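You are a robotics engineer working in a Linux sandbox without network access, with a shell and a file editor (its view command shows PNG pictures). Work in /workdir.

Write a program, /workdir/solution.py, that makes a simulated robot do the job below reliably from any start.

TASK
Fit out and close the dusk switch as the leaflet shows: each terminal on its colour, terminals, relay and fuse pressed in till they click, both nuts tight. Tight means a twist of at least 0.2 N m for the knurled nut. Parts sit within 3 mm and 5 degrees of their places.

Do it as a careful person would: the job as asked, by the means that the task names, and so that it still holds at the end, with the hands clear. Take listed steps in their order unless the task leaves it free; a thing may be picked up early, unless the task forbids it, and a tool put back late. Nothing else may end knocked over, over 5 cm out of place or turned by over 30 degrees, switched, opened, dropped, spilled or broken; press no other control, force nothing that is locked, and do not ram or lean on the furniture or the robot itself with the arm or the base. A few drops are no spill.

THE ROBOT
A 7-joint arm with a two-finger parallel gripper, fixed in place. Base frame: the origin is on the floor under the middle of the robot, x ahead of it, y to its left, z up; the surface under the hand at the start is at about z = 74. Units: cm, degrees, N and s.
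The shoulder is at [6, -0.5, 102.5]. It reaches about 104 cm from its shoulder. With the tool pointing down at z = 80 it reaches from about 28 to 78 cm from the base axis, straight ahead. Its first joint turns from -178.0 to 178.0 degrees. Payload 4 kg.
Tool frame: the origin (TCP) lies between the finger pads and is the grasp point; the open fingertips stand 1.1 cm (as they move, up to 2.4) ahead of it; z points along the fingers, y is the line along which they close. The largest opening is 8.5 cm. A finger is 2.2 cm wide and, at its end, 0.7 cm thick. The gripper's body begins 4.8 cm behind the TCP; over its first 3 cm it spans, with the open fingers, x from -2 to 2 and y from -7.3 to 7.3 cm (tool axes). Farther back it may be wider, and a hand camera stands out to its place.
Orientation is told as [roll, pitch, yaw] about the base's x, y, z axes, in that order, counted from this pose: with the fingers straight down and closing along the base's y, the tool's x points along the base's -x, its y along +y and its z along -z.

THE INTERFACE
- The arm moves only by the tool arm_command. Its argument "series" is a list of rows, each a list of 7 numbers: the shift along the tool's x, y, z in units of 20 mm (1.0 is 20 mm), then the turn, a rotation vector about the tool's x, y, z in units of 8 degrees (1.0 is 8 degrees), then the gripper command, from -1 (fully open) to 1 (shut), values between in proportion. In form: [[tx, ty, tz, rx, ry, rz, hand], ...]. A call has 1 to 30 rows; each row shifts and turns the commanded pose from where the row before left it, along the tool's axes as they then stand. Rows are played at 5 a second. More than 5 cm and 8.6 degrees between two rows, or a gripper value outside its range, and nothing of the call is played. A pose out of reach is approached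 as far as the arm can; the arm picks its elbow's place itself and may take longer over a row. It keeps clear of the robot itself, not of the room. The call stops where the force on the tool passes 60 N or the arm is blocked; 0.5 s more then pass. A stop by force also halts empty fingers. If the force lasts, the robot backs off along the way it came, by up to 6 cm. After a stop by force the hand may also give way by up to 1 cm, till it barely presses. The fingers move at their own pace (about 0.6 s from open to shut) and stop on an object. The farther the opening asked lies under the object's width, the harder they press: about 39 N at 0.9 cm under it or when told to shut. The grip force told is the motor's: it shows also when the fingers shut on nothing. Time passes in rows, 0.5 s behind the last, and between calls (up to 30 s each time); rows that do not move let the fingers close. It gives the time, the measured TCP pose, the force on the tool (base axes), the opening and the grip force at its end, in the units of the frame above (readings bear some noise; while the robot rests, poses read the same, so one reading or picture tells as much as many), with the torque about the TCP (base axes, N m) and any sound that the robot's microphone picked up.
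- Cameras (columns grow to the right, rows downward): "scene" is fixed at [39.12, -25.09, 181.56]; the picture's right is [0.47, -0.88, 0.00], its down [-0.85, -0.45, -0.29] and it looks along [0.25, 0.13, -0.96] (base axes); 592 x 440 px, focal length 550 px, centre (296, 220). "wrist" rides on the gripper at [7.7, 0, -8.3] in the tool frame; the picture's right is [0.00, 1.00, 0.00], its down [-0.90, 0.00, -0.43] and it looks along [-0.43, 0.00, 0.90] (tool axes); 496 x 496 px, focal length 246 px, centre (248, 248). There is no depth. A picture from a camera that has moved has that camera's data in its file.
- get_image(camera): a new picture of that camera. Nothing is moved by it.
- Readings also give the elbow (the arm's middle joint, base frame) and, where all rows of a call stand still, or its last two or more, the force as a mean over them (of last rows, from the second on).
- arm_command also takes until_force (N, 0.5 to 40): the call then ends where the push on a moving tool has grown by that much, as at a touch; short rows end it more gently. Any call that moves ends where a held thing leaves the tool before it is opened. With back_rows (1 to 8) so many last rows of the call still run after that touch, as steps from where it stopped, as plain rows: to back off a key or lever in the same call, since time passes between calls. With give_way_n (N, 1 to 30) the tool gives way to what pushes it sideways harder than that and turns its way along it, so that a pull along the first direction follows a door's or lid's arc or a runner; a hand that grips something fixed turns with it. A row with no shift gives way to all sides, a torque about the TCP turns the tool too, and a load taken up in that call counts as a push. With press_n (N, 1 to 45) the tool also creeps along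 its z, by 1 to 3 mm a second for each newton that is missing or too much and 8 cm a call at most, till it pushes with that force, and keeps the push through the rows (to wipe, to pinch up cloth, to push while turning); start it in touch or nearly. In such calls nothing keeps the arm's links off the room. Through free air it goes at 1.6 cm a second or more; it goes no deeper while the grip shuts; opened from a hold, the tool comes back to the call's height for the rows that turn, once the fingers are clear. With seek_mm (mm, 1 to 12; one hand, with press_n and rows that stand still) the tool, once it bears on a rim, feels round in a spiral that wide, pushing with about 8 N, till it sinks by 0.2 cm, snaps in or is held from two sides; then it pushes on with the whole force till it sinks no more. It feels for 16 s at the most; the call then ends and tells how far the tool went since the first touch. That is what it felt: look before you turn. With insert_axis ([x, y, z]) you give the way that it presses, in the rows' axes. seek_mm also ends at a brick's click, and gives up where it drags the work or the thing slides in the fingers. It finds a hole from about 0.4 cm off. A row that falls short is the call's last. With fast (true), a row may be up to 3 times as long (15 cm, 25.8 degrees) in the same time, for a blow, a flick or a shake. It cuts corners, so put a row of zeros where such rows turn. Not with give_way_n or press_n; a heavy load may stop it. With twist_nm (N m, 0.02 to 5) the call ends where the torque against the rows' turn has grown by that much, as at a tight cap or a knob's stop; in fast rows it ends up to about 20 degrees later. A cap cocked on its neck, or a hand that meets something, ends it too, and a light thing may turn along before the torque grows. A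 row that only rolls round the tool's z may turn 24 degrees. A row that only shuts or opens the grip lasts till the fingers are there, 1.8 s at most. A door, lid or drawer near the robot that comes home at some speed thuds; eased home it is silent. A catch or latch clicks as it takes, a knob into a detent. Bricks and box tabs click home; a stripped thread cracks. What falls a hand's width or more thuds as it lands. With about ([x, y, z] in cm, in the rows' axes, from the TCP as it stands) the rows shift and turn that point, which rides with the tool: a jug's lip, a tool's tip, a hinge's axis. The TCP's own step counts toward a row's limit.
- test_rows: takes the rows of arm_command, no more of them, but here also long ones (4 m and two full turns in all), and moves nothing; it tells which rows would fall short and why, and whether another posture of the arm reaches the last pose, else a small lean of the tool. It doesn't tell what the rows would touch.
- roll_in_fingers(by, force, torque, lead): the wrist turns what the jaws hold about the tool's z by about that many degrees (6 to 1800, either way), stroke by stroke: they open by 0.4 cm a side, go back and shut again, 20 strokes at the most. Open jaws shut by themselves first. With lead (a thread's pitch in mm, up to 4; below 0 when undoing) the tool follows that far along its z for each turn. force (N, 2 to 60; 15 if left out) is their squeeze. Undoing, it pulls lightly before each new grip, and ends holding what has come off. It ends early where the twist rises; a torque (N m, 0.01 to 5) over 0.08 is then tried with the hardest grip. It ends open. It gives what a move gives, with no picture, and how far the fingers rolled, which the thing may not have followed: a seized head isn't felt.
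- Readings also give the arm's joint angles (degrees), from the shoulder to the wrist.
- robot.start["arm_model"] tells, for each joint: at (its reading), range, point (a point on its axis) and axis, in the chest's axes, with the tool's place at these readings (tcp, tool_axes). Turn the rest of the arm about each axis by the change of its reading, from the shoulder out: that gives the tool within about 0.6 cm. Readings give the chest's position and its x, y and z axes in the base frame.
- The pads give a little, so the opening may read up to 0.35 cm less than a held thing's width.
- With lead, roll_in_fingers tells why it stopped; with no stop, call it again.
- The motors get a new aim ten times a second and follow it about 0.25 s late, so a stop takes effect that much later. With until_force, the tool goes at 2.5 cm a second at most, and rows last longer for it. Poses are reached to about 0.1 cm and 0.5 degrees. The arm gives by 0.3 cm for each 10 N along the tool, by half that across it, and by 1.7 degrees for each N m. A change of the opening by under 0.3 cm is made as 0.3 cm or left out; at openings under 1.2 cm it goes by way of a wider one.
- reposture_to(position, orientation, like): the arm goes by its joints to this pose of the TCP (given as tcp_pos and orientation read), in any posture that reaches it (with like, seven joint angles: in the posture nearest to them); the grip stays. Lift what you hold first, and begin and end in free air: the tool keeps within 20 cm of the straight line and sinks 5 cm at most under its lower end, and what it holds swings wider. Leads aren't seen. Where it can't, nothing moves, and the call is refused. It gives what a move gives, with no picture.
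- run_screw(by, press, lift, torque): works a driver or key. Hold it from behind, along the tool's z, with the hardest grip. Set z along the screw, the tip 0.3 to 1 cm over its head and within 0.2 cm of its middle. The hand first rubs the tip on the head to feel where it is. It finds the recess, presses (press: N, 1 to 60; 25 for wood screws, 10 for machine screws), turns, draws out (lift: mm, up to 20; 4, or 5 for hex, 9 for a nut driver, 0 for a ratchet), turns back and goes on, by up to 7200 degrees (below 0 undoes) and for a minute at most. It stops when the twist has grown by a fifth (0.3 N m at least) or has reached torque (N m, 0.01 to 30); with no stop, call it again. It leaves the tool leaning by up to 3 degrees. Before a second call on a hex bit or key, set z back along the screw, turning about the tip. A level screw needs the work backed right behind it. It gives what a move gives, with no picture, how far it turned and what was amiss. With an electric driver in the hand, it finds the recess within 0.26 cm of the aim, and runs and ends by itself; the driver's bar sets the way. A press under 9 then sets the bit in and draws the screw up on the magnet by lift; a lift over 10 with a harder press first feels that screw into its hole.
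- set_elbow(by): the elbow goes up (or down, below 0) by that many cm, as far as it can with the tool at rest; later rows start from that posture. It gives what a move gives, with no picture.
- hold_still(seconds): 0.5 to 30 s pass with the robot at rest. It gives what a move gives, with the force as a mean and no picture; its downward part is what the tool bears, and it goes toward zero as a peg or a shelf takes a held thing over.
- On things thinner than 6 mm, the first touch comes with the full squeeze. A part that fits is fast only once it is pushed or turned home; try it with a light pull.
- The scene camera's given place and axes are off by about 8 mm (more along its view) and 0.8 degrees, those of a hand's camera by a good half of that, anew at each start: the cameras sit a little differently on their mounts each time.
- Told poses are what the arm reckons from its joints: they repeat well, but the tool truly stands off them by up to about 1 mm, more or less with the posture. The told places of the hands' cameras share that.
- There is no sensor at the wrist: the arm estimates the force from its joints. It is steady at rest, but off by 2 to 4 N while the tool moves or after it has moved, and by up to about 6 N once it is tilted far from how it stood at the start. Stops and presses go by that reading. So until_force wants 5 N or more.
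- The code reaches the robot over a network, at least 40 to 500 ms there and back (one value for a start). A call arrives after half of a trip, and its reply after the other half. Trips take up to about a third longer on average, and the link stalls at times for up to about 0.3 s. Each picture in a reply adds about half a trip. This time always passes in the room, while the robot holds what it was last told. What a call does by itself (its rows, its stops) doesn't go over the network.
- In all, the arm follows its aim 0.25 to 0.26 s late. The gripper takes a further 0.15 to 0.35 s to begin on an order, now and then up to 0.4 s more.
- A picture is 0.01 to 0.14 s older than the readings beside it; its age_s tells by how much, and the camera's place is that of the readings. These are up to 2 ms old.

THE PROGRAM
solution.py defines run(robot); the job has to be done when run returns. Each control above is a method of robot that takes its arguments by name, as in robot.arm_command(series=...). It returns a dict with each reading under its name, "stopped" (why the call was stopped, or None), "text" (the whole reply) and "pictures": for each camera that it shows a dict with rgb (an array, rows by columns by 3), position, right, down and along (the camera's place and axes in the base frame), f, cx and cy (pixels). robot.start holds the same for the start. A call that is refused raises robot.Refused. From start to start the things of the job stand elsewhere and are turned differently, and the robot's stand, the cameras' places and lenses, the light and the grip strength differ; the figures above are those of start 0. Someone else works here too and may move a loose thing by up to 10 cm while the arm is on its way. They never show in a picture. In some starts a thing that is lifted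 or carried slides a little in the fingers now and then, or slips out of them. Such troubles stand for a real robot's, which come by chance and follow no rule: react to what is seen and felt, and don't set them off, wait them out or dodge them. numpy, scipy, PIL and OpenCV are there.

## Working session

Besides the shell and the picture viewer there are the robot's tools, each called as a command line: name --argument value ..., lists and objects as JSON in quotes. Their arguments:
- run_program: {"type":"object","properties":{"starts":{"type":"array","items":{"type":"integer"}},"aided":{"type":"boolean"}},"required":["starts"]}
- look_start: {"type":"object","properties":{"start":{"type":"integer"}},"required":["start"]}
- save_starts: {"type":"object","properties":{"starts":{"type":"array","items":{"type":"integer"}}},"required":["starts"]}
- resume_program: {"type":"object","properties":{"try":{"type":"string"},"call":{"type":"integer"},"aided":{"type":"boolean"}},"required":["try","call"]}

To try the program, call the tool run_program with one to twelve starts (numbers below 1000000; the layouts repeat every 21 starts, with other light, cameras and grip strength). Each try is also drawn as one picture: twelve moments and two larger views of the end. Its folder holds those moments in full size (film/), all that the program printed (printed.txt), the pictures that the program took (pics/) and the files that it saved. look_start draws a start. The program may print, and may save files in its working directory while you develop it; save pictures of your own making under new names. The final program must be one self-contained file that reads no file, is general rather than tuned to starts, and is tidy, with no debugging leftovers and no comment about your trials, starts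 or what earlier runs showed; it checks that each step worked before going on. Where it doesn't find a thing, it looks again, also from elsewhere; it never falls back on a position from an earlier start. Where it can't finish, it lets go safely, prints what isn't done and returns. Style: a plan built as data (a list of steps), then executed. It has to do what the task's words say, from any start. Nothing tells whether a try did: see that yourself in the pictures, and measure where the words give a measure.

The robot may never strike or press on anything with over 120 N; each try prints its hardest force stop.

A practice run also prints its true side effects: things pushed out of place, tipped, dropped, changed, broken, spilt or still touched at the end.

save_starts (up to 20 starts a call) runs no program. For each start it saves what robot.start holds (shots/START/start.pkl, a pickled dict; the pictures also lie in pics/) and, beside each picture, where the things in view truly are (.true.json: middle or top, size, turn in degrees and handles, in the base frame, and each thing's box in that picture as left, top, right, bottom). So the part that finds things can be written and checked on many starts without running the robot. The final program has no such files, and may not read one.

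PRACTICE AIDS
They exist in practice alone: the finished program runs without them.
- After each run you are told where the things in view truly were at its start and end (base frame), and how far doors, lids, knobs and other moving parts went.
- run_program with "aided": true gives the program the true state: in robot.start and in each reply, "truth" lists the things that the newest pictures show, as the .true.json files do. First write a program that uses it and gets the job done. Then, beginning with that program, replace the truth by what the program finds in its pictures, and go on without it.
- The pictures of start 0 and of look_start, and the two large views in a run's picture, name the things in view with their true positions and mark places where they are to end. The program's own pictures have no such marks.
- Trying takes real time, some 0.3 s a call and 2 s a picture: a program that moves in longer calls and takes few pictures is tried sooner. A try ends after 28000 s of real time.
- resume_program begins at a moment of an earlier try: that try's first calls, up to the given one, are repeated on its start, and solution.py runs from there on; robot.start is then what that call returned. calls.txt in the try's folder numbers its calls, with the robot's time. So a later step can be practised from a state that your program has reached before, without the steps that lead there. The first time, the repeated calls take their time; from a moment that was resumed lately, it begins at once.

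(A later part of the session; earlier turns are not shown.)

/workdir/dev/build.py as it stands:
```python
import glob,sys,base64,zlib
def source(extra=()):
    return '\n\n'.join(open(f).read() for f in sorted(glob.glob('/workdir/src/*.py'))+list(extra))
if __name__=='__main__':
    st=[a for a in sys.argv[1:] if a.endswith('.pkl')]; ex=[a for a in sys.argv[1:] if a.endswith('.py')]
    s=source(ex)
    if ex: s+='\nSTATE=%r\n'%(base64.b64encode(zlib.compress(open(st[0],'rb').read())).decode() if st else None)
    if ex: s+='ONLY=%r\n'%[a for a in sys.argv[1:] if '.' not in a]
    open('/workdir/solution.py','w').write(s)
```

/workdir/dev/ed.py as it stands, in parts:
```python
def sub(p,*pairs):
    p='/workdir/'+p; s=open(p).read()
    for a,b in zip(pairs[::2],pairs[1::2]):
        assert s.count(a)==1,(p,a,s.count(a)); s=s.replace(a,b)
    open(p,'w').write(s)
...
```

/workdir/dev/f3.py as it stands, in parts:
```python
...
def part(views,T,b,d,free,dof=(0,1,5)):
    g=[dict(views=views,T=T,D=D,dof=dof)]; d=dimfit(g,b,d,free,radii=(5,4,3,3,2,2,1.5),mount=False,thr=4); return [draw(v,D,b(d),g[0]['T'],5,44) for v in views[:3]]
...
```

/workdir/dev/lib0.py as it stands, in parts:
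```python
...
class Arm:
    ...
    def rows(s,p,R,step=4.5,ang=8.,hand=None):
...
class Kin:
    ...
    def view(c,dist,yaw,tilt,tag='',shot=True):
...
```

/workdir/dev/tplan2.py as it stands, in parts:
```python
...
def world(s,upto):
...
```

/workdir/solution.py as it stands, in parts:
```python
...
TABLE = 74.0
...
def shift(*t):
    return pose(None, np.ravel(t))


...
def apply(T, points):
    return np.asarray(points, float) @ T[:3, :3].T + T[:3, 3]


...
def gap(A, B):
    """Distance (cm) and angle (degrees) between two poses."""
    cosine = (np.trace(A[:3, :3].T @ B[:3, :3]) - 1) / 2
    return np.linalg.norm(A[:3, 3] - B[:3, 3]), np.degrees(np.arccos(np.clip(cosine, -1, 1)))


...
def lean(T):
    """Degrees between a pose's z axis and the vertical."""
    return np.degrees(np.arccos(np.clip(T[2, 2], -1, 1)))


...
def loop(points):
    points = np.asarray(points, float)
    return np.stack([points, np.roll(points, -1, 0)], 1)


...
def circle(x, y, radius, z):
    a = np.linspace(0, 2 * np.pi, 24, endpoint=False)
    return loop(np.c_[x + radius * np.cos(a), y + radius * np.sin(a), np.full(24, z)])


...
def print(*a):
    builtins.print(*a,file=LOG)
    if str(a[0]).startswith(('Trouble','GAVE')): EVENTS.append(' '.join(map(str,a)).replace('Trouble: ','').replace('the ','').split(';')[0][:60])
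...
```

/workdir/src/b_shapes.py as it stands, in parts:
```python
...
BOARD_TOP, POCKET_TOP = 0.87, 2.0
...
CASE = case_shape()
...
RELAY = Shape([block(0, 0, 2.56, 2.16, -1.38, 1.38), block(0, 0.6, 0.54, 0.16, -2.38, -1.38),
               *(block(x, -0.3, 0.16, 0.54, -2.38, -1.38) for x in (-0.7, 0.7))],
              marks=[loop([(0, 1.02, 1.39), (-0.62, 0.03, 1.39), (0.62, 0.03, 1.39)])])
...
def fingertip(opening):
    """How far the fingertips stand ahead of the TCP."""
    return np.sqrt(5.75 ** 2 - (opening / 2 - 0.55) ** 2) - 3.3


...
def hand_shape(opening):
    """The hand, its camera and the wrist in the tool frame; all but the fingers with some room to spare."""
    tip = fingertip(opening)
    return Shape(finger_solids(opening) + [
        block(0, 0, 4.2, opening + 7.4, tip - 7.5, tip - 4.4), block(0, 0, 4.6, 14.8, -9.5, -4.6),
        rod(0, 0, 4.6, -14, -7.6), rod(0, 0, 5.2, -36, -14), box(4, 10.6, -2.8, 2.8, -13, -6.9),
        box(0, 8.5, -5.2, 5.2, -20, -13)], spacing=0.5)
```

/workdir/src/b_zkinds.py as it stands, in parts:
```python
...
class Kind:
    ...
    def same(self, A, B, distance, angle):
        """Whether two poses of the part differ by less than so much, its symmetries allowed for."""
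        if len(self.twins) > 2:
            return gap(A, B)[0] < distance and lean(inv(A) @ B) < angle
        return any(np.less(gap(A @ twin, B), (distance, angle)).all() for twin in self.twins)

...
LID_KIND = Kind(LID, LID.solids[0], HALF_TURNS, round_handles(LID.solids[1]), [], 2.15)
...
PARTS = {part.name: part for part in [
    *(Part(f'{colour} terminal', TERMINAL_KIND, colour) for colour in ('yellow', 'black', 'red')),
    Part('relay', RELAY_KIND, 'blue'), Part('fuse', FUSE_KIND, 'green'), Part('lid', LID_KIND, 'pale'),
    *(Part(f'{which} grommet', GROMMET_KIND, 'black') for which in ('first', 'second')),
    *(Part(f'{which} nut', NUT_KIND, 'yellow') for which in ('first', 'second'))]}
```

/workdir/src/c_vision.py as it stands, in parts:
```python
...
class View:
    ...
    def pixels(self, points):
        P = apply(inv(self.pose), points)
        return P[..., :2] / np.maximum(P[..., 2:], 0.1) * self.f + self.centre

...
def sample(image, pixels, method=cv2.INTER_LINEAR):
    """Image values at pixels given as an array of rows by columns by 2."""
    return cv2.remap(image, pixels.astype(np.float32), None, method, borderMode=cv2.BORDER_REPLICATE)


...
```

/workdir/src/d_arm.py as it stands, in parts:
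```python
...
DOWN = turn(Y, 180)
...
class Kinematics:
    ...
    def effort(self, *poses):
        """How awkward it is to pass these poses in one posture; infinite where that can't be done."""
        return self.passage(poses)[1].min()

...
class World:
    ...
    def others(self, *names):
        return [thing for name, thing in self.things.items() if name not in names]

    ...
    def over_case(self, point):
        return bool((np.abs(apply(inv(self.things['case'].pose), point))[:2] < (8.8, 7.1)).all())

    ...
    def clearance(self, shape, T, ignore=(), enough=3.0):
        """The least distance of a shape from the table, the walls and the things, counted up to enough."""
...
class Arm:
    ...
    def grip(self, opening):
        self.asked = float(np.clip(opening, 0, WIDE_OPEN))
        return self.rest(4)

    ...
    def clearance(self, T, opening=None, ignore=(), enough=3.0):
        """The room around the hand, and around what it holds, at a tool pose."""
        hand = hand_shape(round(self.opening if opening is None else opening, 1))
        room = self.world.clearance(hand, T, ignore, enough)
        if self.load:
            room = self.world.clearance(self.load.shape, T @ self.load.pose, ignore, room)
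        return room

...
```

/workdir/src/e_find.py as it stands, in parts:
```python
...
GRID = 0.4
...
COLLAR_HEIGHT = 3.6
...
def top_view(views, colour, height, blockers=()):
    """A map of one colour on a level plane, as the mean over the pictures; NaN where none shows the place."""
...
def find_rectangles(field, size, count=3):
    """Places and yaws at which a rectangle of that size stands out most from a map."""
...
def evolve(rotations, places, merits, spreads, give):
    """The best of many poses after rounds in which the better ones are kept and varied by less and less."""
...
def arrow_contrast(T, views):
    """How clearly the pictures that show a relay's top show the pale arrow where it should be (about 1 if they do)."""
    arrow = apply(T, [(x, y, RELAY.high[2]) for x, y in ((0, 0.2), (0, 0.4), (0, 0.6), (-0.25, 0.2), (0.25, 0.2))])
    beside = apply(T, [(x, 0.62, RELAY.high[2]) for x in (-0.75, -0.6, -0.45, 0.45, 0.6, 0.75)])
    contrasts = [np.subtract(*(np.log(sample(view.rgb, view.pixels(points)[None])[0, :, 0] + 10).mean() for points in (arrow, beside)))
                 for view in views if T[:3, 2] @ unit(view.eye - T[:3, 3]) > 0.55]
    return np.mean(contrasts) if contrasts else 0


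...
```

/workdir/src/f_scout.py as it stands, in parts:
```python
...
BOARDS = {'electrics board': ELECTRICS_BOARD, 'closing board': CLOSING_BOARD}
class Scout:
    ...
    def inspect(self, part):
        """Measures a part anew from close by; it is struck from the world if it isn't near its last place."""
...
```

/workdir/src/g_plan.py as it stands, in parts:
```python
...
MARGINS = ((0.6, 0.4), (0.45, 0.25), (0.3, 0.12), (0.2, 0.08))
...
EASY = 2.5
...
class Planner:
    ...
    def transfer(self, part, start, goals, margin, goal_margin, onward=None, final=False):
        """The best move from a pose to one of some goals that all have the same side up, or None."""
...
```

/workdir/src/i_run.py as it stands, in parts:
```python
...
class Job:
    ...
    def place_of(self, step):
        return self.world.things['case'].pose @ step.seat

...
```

```bash
cd /workdir; cat src/g_plan.py; cat src/b_shapes.py
```

```text
# ----------------------------------------------------------------------------- choosing grasps
# Play on each side of the open fingers and room around the hand, the most generous first.
MARGINS = ((0.6, 0.4), (0.45, 0.25), (0.3, 0.12), (0.2, 0.08))
TIGHTEST = (0.12, 0.04)
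MISS = 0.15
STEEPEST = 66
EASY = 2.5


@dataclass
class Move:
    """Takes a part by a grasp (the tool's pose in its frame) to a goal, with the openings before and after.

    A final move ends in the part's seat. A pinch holds the part anyhow, and only serves to fetch it.
    """
    grasp: np.ndarray
    width: float
    opening: float
    release: float
    goal: np.ndarray
    final: bool = False
    pinch: bool = False


def way_up(tool):
    """The steepest way up that stays between the fingers."""
    return unit(Z - tool[2, 1] * tool[:3, 1])


def hover_over(tool):
    """The pose from which the hand comes to a grasp, with the part in the camera's sight."""
    return shift(3 * way_up(tool)) @ tool @ shift(0, 0, -2.5)


def pinches(kind, T):
    """Tool poses that close on a part from any side, and their widths; the squarest and deepest first."""
    middle, found = apply(T, kind.body[:3]), []
    points = apply(T, kind.shape.probes) - middle
    rolls = [sign * angle for angle in (5, 10, 16, 24, 33, 43) for sign in (-1, 1)]
    for yaw, roll, pitch in itertools.product(range(0, 360, 10), (0, *rolls), (0, -20, 20, -40, 40)):
        aim = turn(Z, yaw) @ DOWN @ turn(X, roll) @ turn(Y, pitch)
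        local, askew = points @ aim[:3, :3], np.arccos(min(1, np.abs(aim[:3, 1] @ T[:3, :3]).max()))
        for side, reach in itertools.product((0, -0.6, 0.6, -1.2, 1.2), (np.inf, 0.7, 0.45)):
            near = np.abs(local[:, 0] - side) < 1.3
            near &= local[:, 2] < local[near, 2].min() + reach
            width = np.ptp(local[near, 1])
            across, along = local[near & (np.abs(local[:, 0] - side) < 1.0), 1:].T
            if not len(across) or not max(0.7, width - 0.2) < np.ptp(across) < WIDE_OPEN - 1.2:
                continue
            first_touch = max(along[across < across.min() + 0.3].min(), along[across > across.max() - 0.3].min())
            for overlap in (1.2, 0.8, 0.55, 0.3):
                if first_touch + overlap < local[near, 2].min() + reach - 0.1:
                    tool = aim @ shift(side, (across.min() + across.max()) / 2, first_touch + overlap - fingertip(width))
                    cost = 3 * askew - 0.6 * overlap + abs(pitch) / 100 + 0.4 * abs(side) + 0.5 * (reach < np.inf)
                    found.append((cost, shift(middle) @ tool, width))
    _, tools, widths = zip(*sorted(found, key=itemgetter(0)))
    return np.array(tools), np.array(widths)


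def touch_at_random(kind, T, direction, opening):
    """A tool pose in which a fingertip, coming from above or from a side, just misses a part's body; or None."""
    points = apply(T, np.r_[kind.skin[0], outline(kind.body)[:, 0]])
    bearing, yaw = RANDOM.uniform(0, 360, 2)
    aim = turn(Z, bearing) @ turn(Y, 30 * RANDOM.uniform() ** 2) @ turn(Z, yaw) @ DOWN
    start = np.r_[T[:2, 3] + RANDOM.uniform(-1.2, 1.2, 2), points[:, 2].max() - RANDOM.uniform(0.3, 1.2)]
    tool = shift(start - 4 * direction) @ aim @ shift(0, -opening / 2 - 0.3, -fingertip(opening))
    for _ in range(8):
        away = hand_shape(opening).distance(apply(inv(tool), points)).min() - MISS
        tool = shift(away * direction) @ tool
    return tool if abs(away) < 0.03 else None


class Planner:
    """Finds the next move that brings a part nearer to its seat: to it, onto its feet, or to a better place."""

    def __init__(self, arm):
        self.kinematics, self.world = arm.kinematics, arm.world
        self.failed_grips, self.used_spots = [], []
        self.known_fits, self.spots = {}, []

    def next_move(self, part, seats):
        """The roomiest move or, for a part just put down, the one that gets it farthest; None if it can't be gripped."""
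        T = self.world.things[part.name].pose
        T = shift(0, 0, max(0, TABLE - apply(T, part.kind.shape.corners)[:, 2].min())) @ T
        self.prepare(part, T)
        stands = self.stands(part)
        at_seat = next((margin for margin in MARGINS
                        if any(self.transfer(part, seat, [seat], margin, margin, final=True) for seat in seats[:2])), None)
        if not at_seat:
            raise Trouble(f"the hand has no room at the {part.name}'s place")

        def seating(margin, start):
            return self.transfer(part, start, seats, margin, at_seat, final=True)

        def standing(margin, start):
            return self.transfer(part, start, stands, margin, margin, functools.partial(seating, margin))

        def bedding(margin, start, ahead=True):
            onward = functools.partial(standing, margin) if ahead else None
            moves = (self.transfer(part, start, beds, margin, margin, onward) for beds in self.beds(part, start))
            return next(filter(None, moves), None)

        ways = seating, standing, bedding
        options = list(itertools.product(MARGINS[:-1], ways))
        if self.used_spots and np.linalg.norm(self.used_spots[-1] - T[:3, 3]) < 1.5:
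            options.sort(key=lambda option: ways.index(option[1]))
        move = next(filter(None, (way(margin, T) for margin, way in options)), None)
        return move or bedding(MARGINS[1], T, ahead=False) or self.fetch(part, T)

    def regrip(self, part, seats):
        """A move that takes hold of a part which already sticks in its seat."""
        T = self.world.things[part.name].pose
        self.prepare(part, T)
        self.failed_grips.clear()
        seat = min(seats, key=lambda seat: gap(T, seat)[1])
        for margin in MARGINS:
            if move := self.transfer(part, T, [seat], margin, margin, final=True):
                return move
        raise Trouble(f"the hand has no room at the {part.name}'s place")

    def prepare(self, part, T):
        """Forgets what was worked out for an earlier state of the table, and chooses free spots, off the table's edge."""
        places = np.array([(x, self.world.middle[1] + y, TABLE) for x in range(33, 60, 3) for y in range(-39, 40, 3)])
        clear = np.min([thing.shape.distance(apply(inv(thing.pose), places + Z)) for thing in self.world.others(part.name)], 0)
        merit = (np.minimum(clear - part.kind.shape.high[:2].max(), 8) - 0.03 * np.linalg.norm(places - T[:3, 3], axis=1)
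                 - 0.2 * np.abs(np.linalg.norm(places[:, :2], axis=1) - 48) - 0.4 * np.maximum(39 - places[:, 0], 0)
                 - 2 * sum(np.linalg.norm(places - spot, axis=1) < 6 for spot in self.used_spots[:-1]))
        self.known_fits, self.spots = {}, []
        for spot in places[np.argsort(-merit)]:
            if len(self.spots) < 4 and all(np.linalg.norm(spot - other) > 9 for other in self.spots):
                self.spots.append(spot)

    def effort(self, tool):
        return self.kinematics.effort(shift(3 * Z) @ hover_over(tool), tool)

    def put_down(self, part, goals, grasp, width):
        """The goal at which the hand can most easily let go of a part held by that grasp, or None."""
        ranked = sorted((self.effort(goal @ grasp) + (lean(goal @ grasp @ DOWN) / 45) ** 2 + k / 100, k) for k, goal in enumerate(goals))
        return next((goals[k] for cost, k in ranked if cost < 2 * EASY and self.hand_fits(part, goals[k] @ grasp, width, MARGINS[2])), None)

    def tips_are_free(self, part, tools, openings):
        """A quick first test of many tool poses: whether the ends of the fingers are outside of everything."""
        local = np.array([np.c_[np.full(len(tools), x), side * (openings / 2 + y), fingertip(openings)]
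                          for x in (-1.1, 0, 1.1) for y in (0, 0.72) for side in (-1, 1)])
        free = np.ones(len(tools), bool)
        for points in np.einsum('nij,knj->kni', tools[:, :3, :3], local) + tools[:, :3, 3]:
            free &= points[:, 2] > TABLE
            for thing in self.world.others(part.name):
                free[free] = thing.shape.distance(apply(inv(thing.pose), points[free])) > 0
        return free

    def fetch(self, part, T):
        """A move that pinches a part which can't be grasped squarely, and puts it down at a free spot as it lies."""
        if len(self.failed_grips) > 2:
            return None
        goals = self.rests(part, pose(T[:3, :3]), range(0, 360, 30))
        tools, widths = pinches(part.kind, T)
        for margins in (MARGINS[1::2], [TIGHTEST]):
            free = self.tips_are_free(part, tools, widths + 2 * margins[-1][0])
            for (tool, width), margin in itertools.product(zip(tools[free], widths[free]), margins):
                if self.can_grip(part, tool, width, margin):
                    goal = self.put_down(part, goals, inv(T) @ tool, width)
                    if goal is not None:
                        return Move(inv(T) @ tool, width, width + 2 * margin[0], width + 0.6, goal, pinch=True)
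        return None

    def ways_to_room(self, part):
        """Level shifts of a part, the most promising first: those after which more pinches are free.

        Ways on which it has to ride up or tip count less, as it may stick and take the case along; for that
        event, ways that would bring the case back to where it stood count more.
        """
        T, ranked = self.world.things[part.name].pose, []
        tools, widths = (every[::8] for every in pinches(part.kind, T))
        homeward = self.world.middle - self.world.things['case'].pose[:3, 3]
        for length, bearing in itertools.product((0.7, 1.3, 2), range(0, 360, 15)):
            way = apply(turn(Z, bearing), length * X)
            for rise in (0, length / 2, length):
                if all(self.world.clearance(part.kind.shape, shift(k * way + (0.2 + k * rise) * Z) @ T, [part.name]) > -0.05
                       for k in (0.25, 0.5, 1)):
                    freed = self.tips_are_free(part, shift(way + rise * Z) @ tools, widths + 0.6).sum()
                    ranked.append((np.log(1 + freed) - 2 * rise + 0.3 * way @ homeward + 0.6 * RANDOM.normal(), way))
                    break
        return [way for _, way in sorted(ranked, key=itemgetter(0), reverse=True)]

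    def stroke(self, part):
        """An opening and two tool poses between which a fingertip pushes or drags a part to where it has more room."""
        T = self.world.things[part.name].pose
        self.failed_grips.clear()
        for way in self.ways_to_room(part):
            for direction, _, opening in itertools.product((unit(way), -Z), range(100), (0.0, 3.0, 5.5, 8.0)):
                tool = touch_at_random(part.kind, T, direction, opening)
                if tool is not None:
                    start, stride = shift(2 * MISS * direction * Z) @ tool, way + MISS * direction * (1, 1, 0)
                    if all(self.can_grip(part, shift(k * stride) @ start, opening, (0, 0.08)) for k in (0, 1, 0.5)):
                        return opening, start, shift(stride) @ start
        raise Trouble(f'there is no way to grip the {part.name}')

    def aside(self, part, T, grasp, width):
        """A move that puts a held part down on whichever side suits the hand, or lets it go just over the table."""
        self.prepare(part, T)
        goals = [] if part.kind is FUSE_KIND else self.stands(part)
        goals += [*itertools.chain(*self.beds(part, T)), *self.rests(part, pose(T[:3, :3]), range(0, 360, 45))]
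        for height in (0, 0.4, 1, 2.5):
            goal = self.put_down(part, [shift(height * Z) @ goal for goal in goals], grasp, width)
            if goal is not None:
                return Move(grasp, width, width + 0.6, width + 0.6, goal, pinch=True)
        raise Trouble(f'there is no place to put the {part.name} down')

    def rests(self, part, stance, yaws):
        """Poses in which the part rests on the free spots, turned by yaws from the robot's line of sight."""
        height = -apply(stance, part.kind.shape.corners)[:, 2].min()
        poses = [shift(spot + height * Z) @ turn(Z, heading(spot) + yaw) @ stance for spot in self.spots for yaw in yaws]
        return [T for T in poses if self.world.clearance(part.kind.shape, shift(Z) @ T, [part.name]) > 0.9]

    def stands(self, part):
        """Poses in which the part stands upright; the fuse does so only in the board's slot."""
        if part.kind is FUSE_KIND:
            board = self.world.things.get('electrics board')
            return [board.pose @ FUSE_POCKET @ twin for twin in part.kind.twins] if board else []
        return self.rests(part, np.eye(4), range(0, 360, 30))

    def beds(self, part, T):
        """For each side that the part can lie on, its present one first: poses with its top to the left or right."""
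        for side in sorted(part.kind.sides, key=lambda side: -T[2, :3] @ side):
            top = unit(Z - side[2] * side)
            yield self.rests(part, pose(np.array([top, np.cross(side, top), side])), (100, -100, 125, -125, 75, -75))

    def candidates(self, part, start, goal, final):
        """Indices of the grasps that keep the hand over the table at both poses, the most promising first."""
        grasps = part.kind.grasps
        cost = -grasps.firmness
        for T, steepest in ((start, STEEPEST), (goal, 1 if final else STEEPEST)):
            rows = T[2] @ grasps.tools
            leans = np.degrees(np.arccos(np.clip(-rows[:, 2], -1, 1)))
            floor = max(apply(T, part.kind.shape.corners)[:, 2].min(), TABLE)
            allowed = leans < steepest
            for width in np.unique(grasps.widths):
                these = allowed & (grasps.widths == width)
                allowed[these] = (rows[these, :3] @ hand_shape(round(width, 1)).corners.T).min(1) + rows[these, 3] > floor + 0.13
            cost = np.where(allowed, cost + 0.25 * (leans / 60) ** 2, np.inf)
        return np.argsort(cost)[:np.isfinite(cost).sum()]

    def hand_fits(self, part, tool, width, margin):
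        """Whether the hand, shut on the part and open, has room at a pose and on its way there."""
        key = (tool.tobytes(), margin)
        if key not in self.known_fits:
            play, room = margin
            raised, hover = shift(room * way_up(tool)) @ tool, hover_over(tool)
            places = [(raised, room), (tool, min(room, 0.08))] + [(shift(k * (hover - raised)[:3, 3]) @ raised, room) for k in (0.3, 0.6, 1)]
            self.known_fits[key] = all(self.world.clearance(hand_shape(round(opening, 1)), T, [part.name], least) >= least
                                       for T, least in places for opening in (width + 2 * play, width))
        return self.known_fits[key]

    def can_grip(self, part, tool, width, margin):
        return (not any(np.less(gap(tool, failed), (1, 12)).all() for failed in self.failed_grips)
                and self.hand_fits(part, tool, width, margin) and self.effort(tool) < EASY)

    def transfer(self, part, start, goals, margin, goal_margin, onward=None, final=False):
        """The best move from a pose to one of some goals that all have the same side up, or None."""
        grasps = part.kind.grasps
        efforts, prospects = {}, {}

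        def effort(k, tool):
            key = (k, *np.round(tool[:3, :3], 2).ravel())
            if key not in efforts:
                efforts[key] = self.effort(tool)
            return efforts[key]

        def has_prospects(k):
            if k not in prospects:
                prospects[k] = onward is None or onward(goals[k]) is not None
            return prospects[k]

        for index in self.candidates(part, start, goals[0], final)[:2500] if goals else ():
            grasp, width = grasps.tools[index], grasps.widths[index]
            if effort(None, start @ grasp) > EASY or not self.can_grip(part, start @ grasp, width, margin):
                continue
            ranked = sorted((effort(k, goal @ grasp) + gap(start, goal)[1] / 500 + k / 100, k) for k, goal in enumerate(goals))
            for k in (k for cost, k in ranked if cost < EASY + 0.5 and prospects.get(k, True)):
                if self.hand_fits(part, goals[k] @ grasp, width, goal_margin) and has_prospects(k):
                    return Move(grasp, width, width + 2 * margin[0], width + 2 * goal_margin[0], goals[k], final)
        return None
# ----------------------------------------------------------------------------- the things of the job
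BAYS_X = (-0.4, -2.1, -3.8)
STUD_Y, STUD_TOP = 5.6, 8.1
FLOOR, BAY_TOP, SOCKET_TOP, NOTCH_FOOT, WALL_TOP = 1.6, 2.5, 2.8, 2.4, 4.0
RELAY_XY, FUSE_XY, NOTCH_X = (3.0, 1.5), (3.0, -2.2), 6.8
BOARD_TOP, POCKET_TOP = 0.87, 2.0
FUSE_POCKET = shift(4.5, 5, POCKET_TOP + 1.08)


def case_shape():
    solids = [block(0, 0, 17, 13.6, 0, 0.95), block(0, 0, 14, 9, 0, FLOOR),
              block(*RELAY_XY, 3.24, 2.64, 0, SOCKET_TOP), block(*FUSE_XY, 3.24, 1.44, 0, SOCKET_TOP)]
    edges = [rectangle(0, 0, 17.03, 13.58, 0.95), rectangle(BAYS_X[1], 0, 5.24, 3.25, BAY_TOP),
             rectangle(*RELAY_XY, 3.25, 2.64, SOCKET_TOP), rectangle(*FUSE_XY, 3.24, 1.44, SOCKET_TOP),
             rectangle(RELAY_XY[0], RELAY_XY[1] + 0.6, 0.55, 0.15, SOCKET_TOP)]
    for x in BAYS_X:
        edges += [rectangle(x, 0, 1.2, 2.6, BAY_TOP), rectangle(x, 0, 1.2, 5.58, FLOOR + 0.01)]
    for s in (-1, 1):
        rim = [(-7, 4.5), (7, 4.5), (7, 0.8), (6.6, 0.8), (6.6, 4.1), (-6.6, 4.1), (-6.6, 0.8), (-7, 0.8)]
        solids += [block(0, 4.3 * s, 14, 0.4, 0, WALL_TOP), block(NOTCH_X * s, 0, 0.4, 9, 0, NOTCH_FOOT),
                   block(NOTCH_X * s, 2.65, 0.4, 3.7, 0, WALL_TOP), block(NOTCH_X * s, -2.65, 0.4, 3.7, 0, WALL_TOP),
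                   rod(0, STUD_Y * s, 0.72, 0, 5.92), rod(0, STUD_Y * s, 0.25, 5.92, STUD_TOP),
                   block(BAYS_X[1], 1.47 * s, 5.2, 0.26, 0, BAY_TOP),
                   block(BAYS_X[1] + 2.47 * s, 0, 0.26, 3.2, 0, BAY_TOP),
                   block(BAYS_X[1] + 0.85 * s, 0, 0.42, 3.2, 0, BAY_TOP)]
        edges += [loop([(x, y * s, WALL_TOP) for x, y in rim]), rectangle(NOTCH_X * s, 0, 0.4, 1.6, NOTCH_FOOT),
                  circle(0, STUD_Y * s, 0.72, 5.92),
                  rectangle(RELAY_XY[0] + 0.7 * s, RELAY_XY[1] - 0.3, 0.15, 0.55, SOCKET_TOP),
                  rectangle(FUSE_XY[0] + 0.8 * s, FUSE_XY[1], 0.85, 0.15, SOCKET_TOP)]
    return Shape(solids, edges, spacing=0.25)


def lid_shape():
    body, collar = block(0, 0, 14, 9, 0, 2.8), rod(0, 0, 1.6, 2.8, 4.4)
    ears = [rod(0, s * STUD_Y, 1.15, 1.95, 2.75) for s in (-1, 1)]
    rims = [circle(0, s * STUD_Y, r, 2.75) for s in (-1, 1) for r in (1.15, 0.34)]
    return Shape([body, collar, *ears, rod(0, 0, 0.9, 4.4, 5.4)], [outline(body), outline(collar), *rims], spacing=0.25)


def board_shape(pockets):
    solids = [block(0, 0, 22, 28, 0, BOARD_TOP)]
    edges = [rectangle(0, 0, 22, 28, BOARD_TOP)]
    for x, y, top, (wide, long), (hole_wide, hole_long) in pockets:
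        for s in (-1, 1):
            solids += [box(x + s * hole_wide / 2, x + s * wide / 2, y - long / 2, y + long / 2, 0, top),
                       box(x - wide / 2, x + wide / 2, y + s * hole_long / 2, y + s * long / 2, 0, top)]
        edges += [outline(block(x, y, wide, long, BOARD_TOP, top)), rectangle(x, y, hole_wide, hole_long, top)]
    return Shape(solids, edges, spacing=0.3)


def chamfered(x, wx, wy, half, inset, rise):
    """The solids and edges of a block whose foot is chamfered."""
    cuts = [rectangle(x, 0, wx - 2 * i, wy - 2 * i, z)[:, 0] for i, z in ((0, half), (0, rise - half), (inset, -half))]
    return [block(x, 0, wx, wy, rise - half, half), block(x, 0, wx - 2 * inset, wy - 2 * inset, -half, 0)], prism(*cuts)


def terminal_shape():
    solids, edges = chamfered(0, 1.2, 2.6, 1.5, 0.155, 0.165)
    return Shape(solids, [edges], [circle(0, y, 0.36, 1.5) for y in (-0.7, 0.7)])


def grommet_shape():
    waist = [(0.25, 0.77), (0.25, 1.2), (0.65, 1.2), (0.65, -1.2), (0.25, -1.2), (0.25, -0.77)]
    solids = [block(0, 0, 0.5, 1.54, -0.55, 0.98)]
    edges = [loop([(s * x, s * y, 0.98) for s in (1, -1) for x, y in waist]), np.delete(outline(solids[0]), range(4, 8), 0)]
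    for s in (-1, 1):
        flange, flange_edges = chamfered(0.45 * s, 0.4, 2.4, 0.98, 0.1, 0.2)
        solids += flange
        edges += [flange_edges[4:], *(circle(0, 0.1, r, 0.66 * s)[..., [2, 0, 1]] for r in (0.28, 0.51))]
    return Shape(solids, edges)


CASE = case_shape()
LID = lid_shape()
CLOSING_BOARD = board_shape([])
ELECTRICS_BOARD = board_shape([(x, -6, 1.7, (2.92, 4.32), (1.35, 2.75)) for x in (-6, 0, 6)] +
                              [(-4, 5, POCKET_TOP, (3.3, 3.1), (1.75, 1.55)),
                               (*FUSE_POCKET[:2, 3], POCKET_TOP, (4.1, 1.82), (2.52, 0.22))])
LEAFLET = Shape([box(-21, 21, 0, 12, 0, 30.4)], [loop([(-21, 0, 0), (21, 0, 0), (21, 0, 30.4), (-21, 0, 30.4)])], spacing=0.5)
TERMINAL = terminal_shape()
RELAY = Shape([block(0, 0, 2.56, 2.16, -1.38, 1.38), block(0, 0.6, 0.54, 0.16, -2.38, -1.38),
               *(block(x, -0.3, 0.16, 0.54, -2.38, -1.38) for x in (-0.7, 0.7))],
              marks=[loop([(0, 1.02, 1.39), (-0.62, 0.03, 1.39), (0.62, 0.03, 1.39)])])
FUSE = Shape([block(0, 0, 2.86, 0.85, -1.08, 1.08), *(block(x, 0, 0.83, 0.1, -2.1, -1.08) for x in (-0.8, 0.8))])
GROMMET = grommet_shape()
NUT = Shape([rod(0, 0, 1.32, -0.5, 0.5), rod(0, 0, 0.73, -1.0, -0.5)], marks=[circle(0, 0, 0.34, z) for z in (0.5, -1.0)])


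def fingertip(opening):
    """How far the fingertips stand ahead of the TCP."""
    return np.sqrt(5.75 ** 2 - (opening / 2 - 0.55) ** 2) - 3.3


def finger_solids(opening):
    tip, h = fingertip(opening), opening / 2
    return [box(-wide, wide, s * (h + inner), s * (h + outer), tip - back, tip - front) for s in (-1, 1)
            for wide, inner, outer, front, back in
            ((1.1, 0, 0.72, 0, 3.75), (0.8, 0.7, 1.35, 0.9, 3.75), (1.4, 0.1, 2.6, 3.75, 5.8))]


@functools.cache
def hand_shape(opening):
    """The hand, its camera and the wrist in the tool frame; all but the fingers with some room to spare."""
    tip = fingertip(opening)
    return Shape(finger_solids(opening) + [
        block(0, 0, 4.2, opening + 7.4, tip - 7.5, tip - 4.4), block(0, 0, 4.6, 14.8, -9.5, -4.6),
        rod(0, 0, 4.6, -14, -7.6), rod(0, 0, 5.2, -36, -14), box(4, 10.6, -2.8, 2.8, -13, -6.9),
        box(0, 8.5, -5.2, 5.2, -20, -13)], spacing=0.5)
```

```bash
cd /workdir; python3 dev/build.py; awk 'length>120 {print FILENAME": "FNR": "length": "$0}' src/*.py; python3 - <<'EOF'
import ast,re,collections
s=open('/workdir/solution.py').read(); t=ast.parse(s)
names=collections.Counter(re.findall(r'[A-Za-z_]\w*',s))
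defs=set()
for n in ast.walk(t):
    if isinstance(n,(ast.FunctionDef,ast.ClassDef)): defs.add(n.name)
    if isinstance(n,ast.Name) and isinstance(n.ctx,ast.Store): defs.add(n.id)
    if isinstance(n,ast.arg): defs.add(n.arg)
    if isinstance(n,ast.Attribute) and isinstance(n.ctx,ast.Store): defs.add(n.attr)
    if isinstance(n,ast.alias): defs.add(n.asname or n.name)
print([d for d in defs if names[d]<2])
for f in ast.walk(t):
    if isinstance(f,ast.FunctionDef):
        st={n.id for n in ast.walk(f) if isinstance(n,ast.Name) and isinstance(n.ctx,ast.Store)}|{a.arg for a in f.args.args}
        ld={n.id for n in ast.walk(f) if isinstance(n,ast.Name) and isinstance(n.ctx,ast.Load)}
        if st-ld-{'_'}: print(f.name,st-ld)
EOF
```

```text
src/b_shapes.py: 65: 124:     edges = [loop([(s * x, s * y, 0.98) for s in (1, -1) for x, y in waist]), np.delete(outline(solids[0]), range(4, 8), 0)]
src/b_shapes.py: 79: 126: LEAFLET = Shape([box(-21, 21, 0, 12, 0, 30.4)], [loop([(-21, 0, 0), (21, 0, 0), (21, 0, 30.4), (-21, 0, 30.4)])], spacing=0.5)
src/b_shapes.py: 86: 122: NUT = Shape([rod(0, 0, 1.32, -0.5, 0.5), rod(0, 0, 0.73, -1.0, -0.5)], marks=[circle(0, 0, 0.34, z) for z in (0.5, -1.0)])
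src/b_zkinds.py: 54: 124:                 for side, depth in itertools.product(sides, along.min() + np.r_[[0.5] * narrow, np.arange(0.6, 2.7, 0.15)]):
src/c_vision.py: 9: 123:     'yellow': lambda a, b, v: [np.maximum((b - 0.54) / 0.1, np.minimum((v - 0.62) / 0.1, 0.3)), (b - 1.2 * a + 0.1) / 0.1],
src/c_vision.py: 36: 127:         wood = [sample(view.rgb, view.pixels(table_points)[None])[0, in_sight(view, table_points, blockers)] for view in views]
src/c_vision.py: 53: 125:         self.free[3:int(self.centre[1] + 0.62 * self.f), int(self.centre[0]) - between:int(self.centre[0]) + between + 2] = 1
src/c_vision.py: 90: 127:         return np.dstack([dv * dv - du * du, -2 * du * dv]) * (np.minimum(slope / 0.05, 1) * self.free / slope ** 2)[..., None]
src/c_vision.py: 95: 127:         warp = cv2.getPerspectiveTransform(*np.float32([earlier.pixels(apply(then, square)), self.pixels(apply(now, square))]))
src/c_vision.py: 96: 121:         before, free = (cv2.warpPerspective(image, warp, self.free.shape[::-1]) for image in (earlier.rgb, earlier.free))
src/d_arm.py: 303: 123:             ends.append([[]] + [[self.kinematics.exact(posture, R)] for R in raised if self.kinematics.effort(R) < np.inf])
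src/e_find.py: 3: 122: GRID_POINTS = np.stack(np.meshgrid(np.arange(24, 104, GRID), np.arange(-90, 56, GRID), [0.0], indexing='ij'), -1)[:, :, 0]
src/e_find.py: 78: 128:     scores = [np.tensordot(sample(grain, view.pixels(points + some[:, None])), wanted) for some in np.split(shifts, len(steps))]
src/e_find.py: 142: 124:     points, ahead = (np.einsum('nij,mj->nmi', rotations, p) + places[:, None] for p in (local, np.tile(ends[:, 1], (3, 1))))
src/e_find.py: 189: 126:     return evolve(rotations, collars, merits, (0.2, 0.14, 0.1, 0.07, 0.05, 0), (3, 3, 3, 1, 1, 1)) @ shift(-COLLAR_HEIGHT * Z)
src/e_find.py: 195: 129:     guesses = [flat_pose(x, y, TABLE + height, yaw) for x, y, _ in collars for height in (1.5, 4.7) for yaw in range(0, 180, 20)]
src/e_find.py: 218: 126:     return np.array([np.maximum(normals @ unit(view.eye - T[:3, 3]), 0) * in_sight(view, points, blockers) for view in views])
src/e_find.py: 232: 135:     contrasts = [np.subtract(*(np.log(sample(view.rgb, view.pixels(points)[None])[0, :, 0] + 10).mean() for points in (arrow, beside)))
src/f_scout.py: 24: 124:         shapes = [(CASE, np.zeros(3)), *((PARTS[name].kind.shape, seat[:3, 3]) for name, seat in self.world.fitted.items())]
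src/f_scout.py: 50: 121:             views = self.pictures(((66, y, TABLE), 180, 28, 46, LEVEL_ROLLS), ((78, y, TABLE), 180, 42, 46, LEVEL_ROLLS))
src/f_scout.py: 67: 130:         return self.pictures(*((middle, bearing, slant, 22, (roll - 20, roll, roll + 20)) for bearing, slant, roll in CASE_SIDES))
src/f_scout.py: 99: 126:         return sum(sample(view.tint(colour), view.pixels(points)[None])[0] @ in_sight(view, points, [case]) for view in views)
src/f_scout.py: 105: 127:             yield best_fit(LID, [flat_pose(x, y, TABLE + z, yaw) for z in (0, BOARD_TOP)], views, (3, 3, 0.5, 0.02, 0.02, 0.5))
src/f_scout.py: 121: 126:         places = find_rectangles(top_view(views, 'board', TABLE + BOARD_TOP, self.world.others(*PARTS, *BOARDS)), (22, 28), 4)
src/f_scout.py: 150: 127:                 if merit > (0.72 if kind is LID_KIND or self.world.over_case(middle) else 0.85) and kind.same(T, guess, 1, 15):
src/f_scout.py: 192: 131:         yield [(centre + 25 * Y, 130, 25, 30), *((front + y * Y, 0, 10, 30) for y in (28, 0, -28)), (centre - 25 * Y, 230, 25, 30)]
src/g_plan.py: 53: 121:                     tool = aim @ shift(side, (across.min() + across.max()) / 2, first_touch + overlap - fingertip(width))
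src/g_plan.py: 82: 121:         """The roomiest move or, for a part just put down, the one that gets it farthest; None if it can't be gripped."""
src/g_plan.py: 88: 123:                         if any(self.transfer(part, seat, [seat], margin, margin, final=True) for seat in seats[:2])), None)
src/g_plan.py: 122: 122:         """Forgets what was worked out for an earlier state of the table, and chooses free spots, off the table's edge."""
src/g_plan.py: 124: 127:         clear = np.min([thing.shape.distance(apply(inv(thing.pose), places + Z)) for thing in self.world.others(part.name)], 0)
src/g_plan.py: 125: 121:         merit = (np.minimum(clear - part.kind.shape.high[:2].max(), 8) - 0.03 * np.linalg.norm(places - T[:3, 3], axis=1)
src/g_plan.py: 138: 137:         ranked = sorted((self.effort(goal @ grasp) + (lean(goal @ grasp @ DOWN) / 45) ** 2 + k / 100, k) for k, goal in enumerate(goals))
src/g_plan.py: 139: 140:         return next((goals[k] for cost, k in ranked if cost < 2 * EASY and self.hand_fits(part, goals[k] @ grasp, width, MARGINS[2])), None)
src/g_plan.py: 179: 124:                 if all(self.world.clearance(part.kind.shape, shift(k * way + (0.2 + k * rise) * Z) @ T, [part.name]) > -0.05
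src/g_plan.py: 213: 121:         poses = [shift(spot + height * Z) @ turn(Z, heading(spot) + yaw) @ stance for spot in self.spots for yaw in yaws]
src/g_plan.py: 240: 129:                 allowed[these] = (rows[these, :3] @ hand_shape(round(width, 1)).corners.T).min(1) + rows[these, 3] > floor + 0.13
src/g_plan.py: 250: 141:             places = [(raised, room), (tool, min(room, 0.08))] + [(shift(k * (hover - raised)[:3, 3]) @ raised, room) for k in (0.3, 0.6, 1)]
src/g_plan.py: 251: 122:             self.known_fits[key] = all(self.world.clearance(hand_shape(round(opening, 1)), T, [part.name], least) >= least
src/g_plan.py: 279: 127:             ranked = sorted((effort(k, goal @ grasp) + gap(start, goal)[1] / 500 + k / 100, k) for k, goal in enumerate(goals))
src/i_run.py: 87: 127:         if not self.scout.inspect(part) or not part.kind.same(self.world.things[part.name].pose, self.place_of(step), 0.25, 8):
[]
view_poses {'self'}
candidates {'self'}
```

```bash
cd /workdir/dev; cp ../solution.py /tmp/before_wrap.py; cp -r ../src /tmp/src_before_wrap; cat > e9.py <<'EOF'
from ed import *
def wrap(f,*pairs):
    """break the line before the given tail, aligned with the innermost open bracket"""
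    p='/workdir/src/'+f; L=open(p).read().split('\n')
    for tail in pairs:
        idx=[i for i,l in enumerate(L) if len(l)>120 and tail in l]
        assert len(idx)==1,(f,tail,idx)
        l=L[idx[0]]; k=l.index(tail); head=l[:k].rstrip(); stack=[]
        for j,c in enumerate(head):
            if c in '([{': stack.append(j)
            elif c in ')]}' and stack: stack.pop()
        ind=stack[-1]+1 if stack else len(l)-len(l.lstrip())
        L[idx[0]:idx[0]+1]=[head,' '*ind+l[k:]]
    open(p,'w').write('\n'.join(L))
wrap('b_shapes.py','np.delete(outline','[loop([(-21','marks=[circle(0, 0, 0.34')
wrap('c_vision.py','(b - 1.2 * a','for view in views]','int(self.centre[0]) - between','for image in (earlier')
wrap('d_arm.py','if self.kinematics.effort(R)')
wrap('e_find.py','for some in np.split','for p in (local','for height in (1.5, 4.7)','for view in views])')
wrap('f_scout.py','*((PARTS[name]','((78, y, TABLE)','for bearing, slant, roll in CASE','for view in views)','(3, 3, 0.5, 0.02','(centre - 25 * Y, 230')
wrap('g_plan.py','for thing in self.world.others(part.name)], 0','for k, goal in enumerate(goals))\n'[:0]+'if cost < 2 * EASY','for spot in self.spots for yaw')
sub('src/b_zkinds.py',"""                for side, depth in itertools.product(sides, along.min() + np.r_[[0.5] * narrow, np.arange(0.6, 2.7, 0.15)]):
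""","""                depths = along.min() + np.r_[[0.5] * narrow, np.arange(0.6, 2.7, 0.15)]
                for side, depth in itertools.product(sides, depths):
""")
sub('src/c_vision.py',"""        return np.dstack([dv * dv - du * du, -2 * du * dv]) * (np.minimum(slope / 0.05, 1) * self.free / slope ** 2)[..., None]
""","""        weight = np.minimum(slope / 0.05, 1) * self.free / slope ** 2
        return np.dstack([dv * dv - du * du, -2 * du * dv]) * weight[..., None]
""","""        warp = cv2.getPerspectiveTransform(*np.float32([earlier.pixels(apply(then, square)), self.pixels(apply(now, square))]))
""","""        corners = np.float32([earlier.pixels(apply(then, square)), self.pixels(apply(now, square))])
        warp = cv2.getPerspectiveTransform(*corners)
""")
sub('src/e_find.py',"""GRID_POINTS = np.stack(np.meshgrid(np.arange(24, 104, GRID), np.arange(-90, 56, GRID), [0.0], indexing='ij'), -1)[:, :, 0]
""","""GRID_AXES = np.arange(24, 104, GRID), np.arange(-90, 56, GRID)
GRID_POINTS = np.stack(np.meshgrid(*GRID_AXES, [0.0], indexing='ij'), -1)[:, :, 0]
""","""    return evolve(rotations, collars, merits, (0.2, 0.14, 0.1, 0.07, 0.05, 0), (3, 3, 3, 1, 1, 1)) @ shift(-COLLAR_HEIGHT * Z)
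""","""    best = evolve(rotations, collars, merits, (0.2, 0.14, 0.1, 0.07, 0.05, 0), (3, 3, 3, 1, 1, 1))
    return best @ shift(-COLLAR_HEIGHT * Z)
""","""    arrow = apply(T, [(x, y, RELAY""","""    def redness(view, points):
        return np.log(sample(view.rgb, view.pixels(points)[None])[0, :, 0] + 10).mean()

    arrow = apply(T, [(x, y, RELAY""","""    contrasts = [np.subtract(*(np.log(sample(view.rgb, view.pixels(points)[None])[0, :, 0] + 10).mean() for points in (arrow, beside)))
""","""    contrasts = [redness(view, arrow) - redness(view, beside)
""")
sub('src/f_scout.py',"""        places = find_rectangles(top_view(views, 'board', TABLE + BOARD_TOP, self.world.others(*PARTS, *BOARDS)), (22, 28), 4)
""","""        seen = top_view(views, 'board', TABLE + BOARD_TOP, self.world.others(*PARTS, *BOARDS))
        places = find_rectangles(seen, (22, 28), 4)
""","""                if merit > (0.72 if kind is LID_KIND or self.world.over_case(middle) else 0.85) and kind.same(T, guess, 1, 15):
""","""                enough = 0.72 if kind is LID_KIND or self.world.over_case(middle) else 0.85
                if merit > enough and kind.same(T, guess, 1, 15):
""")
sub('src/g_plan.py',"""                    tool = aim @ shift(side, (across.min() + across.max()) / 2, first_touch + overlap - fingertip(width))
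""","""                    depth = first_touch + overlap - fingertip(width)
                    tool = aim @ shift(side, (across.min() + across.max()) / 2, depth)
""",'''"""The roomiest move or, for a part just put down, the one that gets it farthest; None if it can't be gripped."""''',
'''"""The roomiest move or, for a part just put down, the one that gets it farthest; None if there is no grip."""''',
"""        at_seat = next((margin for margin in MARGINS
                        if any(self.transfer(part, seat, [seat], margin, margin, final=True) for seat in seats[:2])), None)
""","""        at_seat = next((margin for margin in MARGINS for seat in seats[:2]
                        if self.transfer(part, seat, [seat], margin, margin, final=True)), None)
""",'''"""Forgets what was worked out for an earlier state of the table, and chooses free spots, off the table's edge."""''',
'''"""Forgets what was worked out for an earlier state of the table, and chooses free spots, off its edge."""''',
"""        merit = (np.minimum(clear - part.kind.shape.high[:2].max(), 8) - 0.03 * np.linalg.norm(places - T[:3, 3], axis=1)
""","""        merit = (np.minimum(clear - part.kind.shape.high[:2].max(), 8)
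                 - 0.03 * np.linalg.norm(places - T[:3, 3], axis=1)
""","""        ranked = sorted((self.effort(goal @ grasp) + (lean(goal @ grasp @ DOWN) / 45) ** 2 + k / 100, k) for k, goal in enumerate(goals))
""","""        ranked = sorted((self.effort(goal @ grasp) + (lean(goal @ grasp @ DOWN) / 45) ** 2 + k / 100, k)
                        for k, goal in enumerate(goals))
""","""                if all(self.world.clearance(part.kind.shape, shift(k * way + (0.2 + k * rise) * Z) @ T, [part.name]) > -0.05
                       for k in (0.25, 0.5, 1)):
""","""                path = (shift(k * way + (0.2 + k * rise) * Z) @ T for k in (0.25, 0.5, 1))
                if all(self.world.clearance(part.kind.shape, place, [part.name]) > -0.05 for place in path):
""","""                allowed[these] = (rows[these, :3] @ hand_shape(round(width, 1)).corners.T).min(1) + rows[these, 3] > floor + 0.13
""","""                lowest = (rows[these, :3] @ hand_shape(round(width, 1)).corners.T).min(1) + rows[these, 3]
                allowed[these] = lowest > floor + 0.13
""","""            places = [(raised, room), (tool, min(room, 0.08))] + [(shift(k * (hover - raised)[:3, 3]) @ raised, room) for k in (0.3, 0.6, 1)]
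            self.known_fits[key] = all(self.world.clearance(hand_shape(round(opening, 1)), T, [part.name], least) >= least
                                       for T, least in places for opening in (width + 2 * play, width))
""","""            places = [(raised, room), (tool, min(room, 0.08))]
            places += [(shift(k * (hover - raised)[:3, 3]) @ raised, room) for k in (0.3, 0.6, 1)]
            hands = [hand_shape(round(opening, 1)) for opening in (width + 2 * play, width)]
            self.known_fits[key] = all(self.world.clearance(hand, T, [part.name], least) >= least
                                       for T, least in places for hand in hands)
""","""            ranked = sorted((effort(k, goal @ grasp) + gap(start, goal)[1] / 500 + k / 100, k) for k, goal in enumerate(goals))
""","""            ranked = sorted((effort(k, goal @ grasp) + gap(start, goal)[1] / 500 + k / 100, k)
                            for k, goal in enumerate(goals))
""")
sub('src/i_run.py',"""        if not self.scout.inspect(part) or not part.kind.same(self.world.things[part.name].pose, self.place_of(step), 0.25, 8):
""","""        seen = self.scout.inspect(part)
        if not (seen and part.kind.same(self.world.things[part.name].pose, self.place_of(step), 0.25, 8)):
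""")
EOF
python3 e9.py; cd ..; python3 dev/build.py; awk 'length>120 {print FILENAME": "FNR": "length": "$0}' src/*.py; diff -r /tmp/src_before_wrap src | grep '^>' ; python3 -c "import solution"
```

```text
>     edges = [loop([(s * x, s * y, 0.98) for s in (1, -1) for x, y in waist]),
>              np.delete(outline(solids[0]), range(4, 8), 0)]
> LEAFLET = Shape([box(-21, 21, 0, 12, 0, 30.4)],
>                 [loop([(-21, 0, 0), (21, 0, 0), (21, 0, 30.4), (-21, 0, 30.4)])], spacing=0.5)
> NUT = Shape([rod(0, 0, 1.32, -0.5, 0.5), rod(0, 0, 0.73, -1.0, -0.5)],
>             marks=[circle(0, 0, 0.34, z) for z in (0.5, -1.0)])
>                 depths = along.min() + np.r_[[0.5] * narrow, np.arange(0.6, 2.7, 0.15)]
>                 for side, depth in itertools.product(sides, depths):
>     'yellow': lambda a, b, v: [np.maximum((b - 0.54) / 0.1, np.minimum((v - 0.62) / 0.1, 0.3)),
>                                (b - 1.2 * a + 0.1) / 0.1],
>         wood = [sample(view.rgb, view.pixels(table_points)[None])[0, in_sight(view, table_points, blockers)]
>                 for view in views]
>         self.free[3:int(self.centre[1] + 0.62 * self.f),
>                   int(self.centre[0]) - between:int(self.centre[0]) + between + 2] = 1
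>         weight = np.minimum(slope / 0.05, 1) * self.free / slope ** 2
>         return np.dstack([dv * dv - du * du, -2 * du * dv]) * weight[..., None]
>         corners = np.float32([earlier.pixels(apply(then, square)), self.pixels(apply(now, square))])
>         warp = cv2.getPerspectiveTransform(*corners)
>         before, free = (cv2.warpPerspective(image, warp, self.free.shape[::-1])
>                         for image in (earlier.rgb, earlier.free))
>             ends.append([[]] + [[self.kinematics.exact(posture, R)] for R in raised
>                                 if self.kinematics.effort(R) < np.inf])
> GRID_AXES = np.arange(24, 104, GRID), np.arange(-90, 56, GRID)
> GRID_POINTS = np.stack(np.meshgrid(*GRID_AXES, [0.0], indexing='ij'), -1)[:, :, 0]
>     scores = [np.tensordot(sample(grain, view.pixels(points + some[:, None])), wanted)
>               for some in np.split(shifts, len(steps))]
>     points, ahead = (np.einsum('nij,mj->nmi', rotations, p) + places[:, None]
>                      for p in (local, np.tile(ends[:, 1], (3, 1))))
>     best = evolve(rotations, collars, merits, (0.2, 0.14, 0.1, 0.07, 0.05, 0), (3, 3, 3, 1, 1, 1))
>     return best @ shift(-COLLAR_HEIGHT * Z)
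>     guesses = [flat_pose(x, y, TABLE + height, yaw) for x, y, _ in collars
>                for height in (1.5, 4.7) for yaw in range(0, 180, 20)]
>     return np.array([np.maximum(normals @ unit(view.eye - T[:3, 3]), 0) * in_sight(view, points, blockers)
>                      for view in views])
>     def redness(view, points):
>         return np.log(sample(view.rgb, view.pixels(points)[None])[0, :, 0] + 10).mean()
> 
>     contrasts = [redness(view, arrow) - redness(view, beside)
>         shapes = [(CASE, np.zeros(3)),
>                   *((PARTS[name].kind.shape, seat[:3, 3]) for name, seat in self.world.fitted.items())]
>             views = self.pictures(((66, y, TABLE), 180, 28, 46, LEVEL_ROLLS),
>                                   ((78, y, TABLE), 180, 42, 46, LEVEL_ROLLS))
>         return self.pictures(*((middle, bearing, slant, 22, (roll - 20, roll, roll + 20))
>                                for bearing, slant, roll in CASE_SIDES))
>         return sum(sample(view.tint(colour), view.pixels(points)[None])[0] @ in_sight(view, points, [case])
>                    for view in views)
>             yield best_fit(LID, [flat_pose(x, y, TABLE + z, yaw) for z in (0, BOARD_TOP)], views,
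>                            (3, 3, 0.5, 0.02, 0.02, 0.5))
>         seen = top_view(views, 'board', TABLE + BOARD_TOP, self.world.others(*PARTS, *BOARDS))
>         places = find_rectangles(seen, (22, 28), 4)
>                 enough = 0.72 if kind is LID_KIND or self.world.over_case(middle) else 0.85
>                 if merit > enough and kind.same(T, guess, 1, 15):
>         yield [(centre + 25 * Y, 130, 25, 30), *((front + y * Y, 0, 10, 30) for y in (28, 0, -28)),
>                (centre - 25 * Y, 230, 25, 30)]
>                     depth = first_touch + overlap - fingertip(width)
>                     tool = aim @ shift(side, (across.min() + across.max()) / 2, depth)
>         """The roomiest move or, for a part just put down, the one that gets it farthest; None if there is no grip."""
>         at_seat = next((margin for margin in MARGINS for seat in seats[:2]
>                         if self.transfer(part, seat, [seat], margin, margin, final=True)), None)
>         """Forgets what was worked out for an earlier state of the table, and chooses free spots, off its edge."""
>         clear = np.min([thing.shape.distance(apply(inv(thing.pose), places + Z))
>                         for thing in self.world.others(part.name)], 0)
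>         merit = (np.minimum(clear - part.kind.shape.high[:2].max(), 8)
>                  - 0.03 * np.linalg.norm(places - T[:3, 3], axis=1)
>         ranked = sorted((self.effort(goal @ grasp) + (lean(goal @ grasp @ DOWN) / 45) ** 2 + k / 100, k)
>                         for k, goal in enumerate(goals))
>         return next((goals[k] for cost, k in ranked
>                      if cost < 2 * EASY and self.hand_fits(part, goals[k] @ grasp, width, MARGINS[2])), None)
>                 path = (shift(k * way + (0.2 + k * rise) * Z) @ T for k in (0.25, 0.5, 1))
>                 if all(self.world.clearance(part.kind.shape, place, [part.name]) > -0.05 for place in path):
>         poses = [shift(spot + height * Z) @ turn(Z, heading(spot) + yaw) @ stance
>                  for spot in self.spots for yaw in yaws]
>                 lowest = (rows[these, :3] @ hand_shape(round(width, 1)).corners.T).min(1) + rows[these, 3]
>                 allowed[these] = lowest > floor + 0.13
>             places = [(raised, room), (tool, min(room, 0.08))]
>             places += [(shift(k * (hover - raised)[:3, 3]) @ raised, room) for k in (0.3, 0.6, 1)]
>             hands = [hand_shape(round(opening, 1)) for opening in (width + 2 * play, width)]
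>             self.known_fits[key] = all(self.world.clearance(hand, T, [part.name], least) >= least
>                                        for T, least in places for hand in hands)
>             ranked = sorted((effort(k, goal @ grasp) + gap(start, goal)[1] / 500 + k / 100, k)
>                             for k, goal in enumerate(goals))
>         seen = self.scout.inspect(part)
>         if not (seen and part.kind.same(self.world.things[part.name].pose, self.place_of(step), 0.25, 8)):
```

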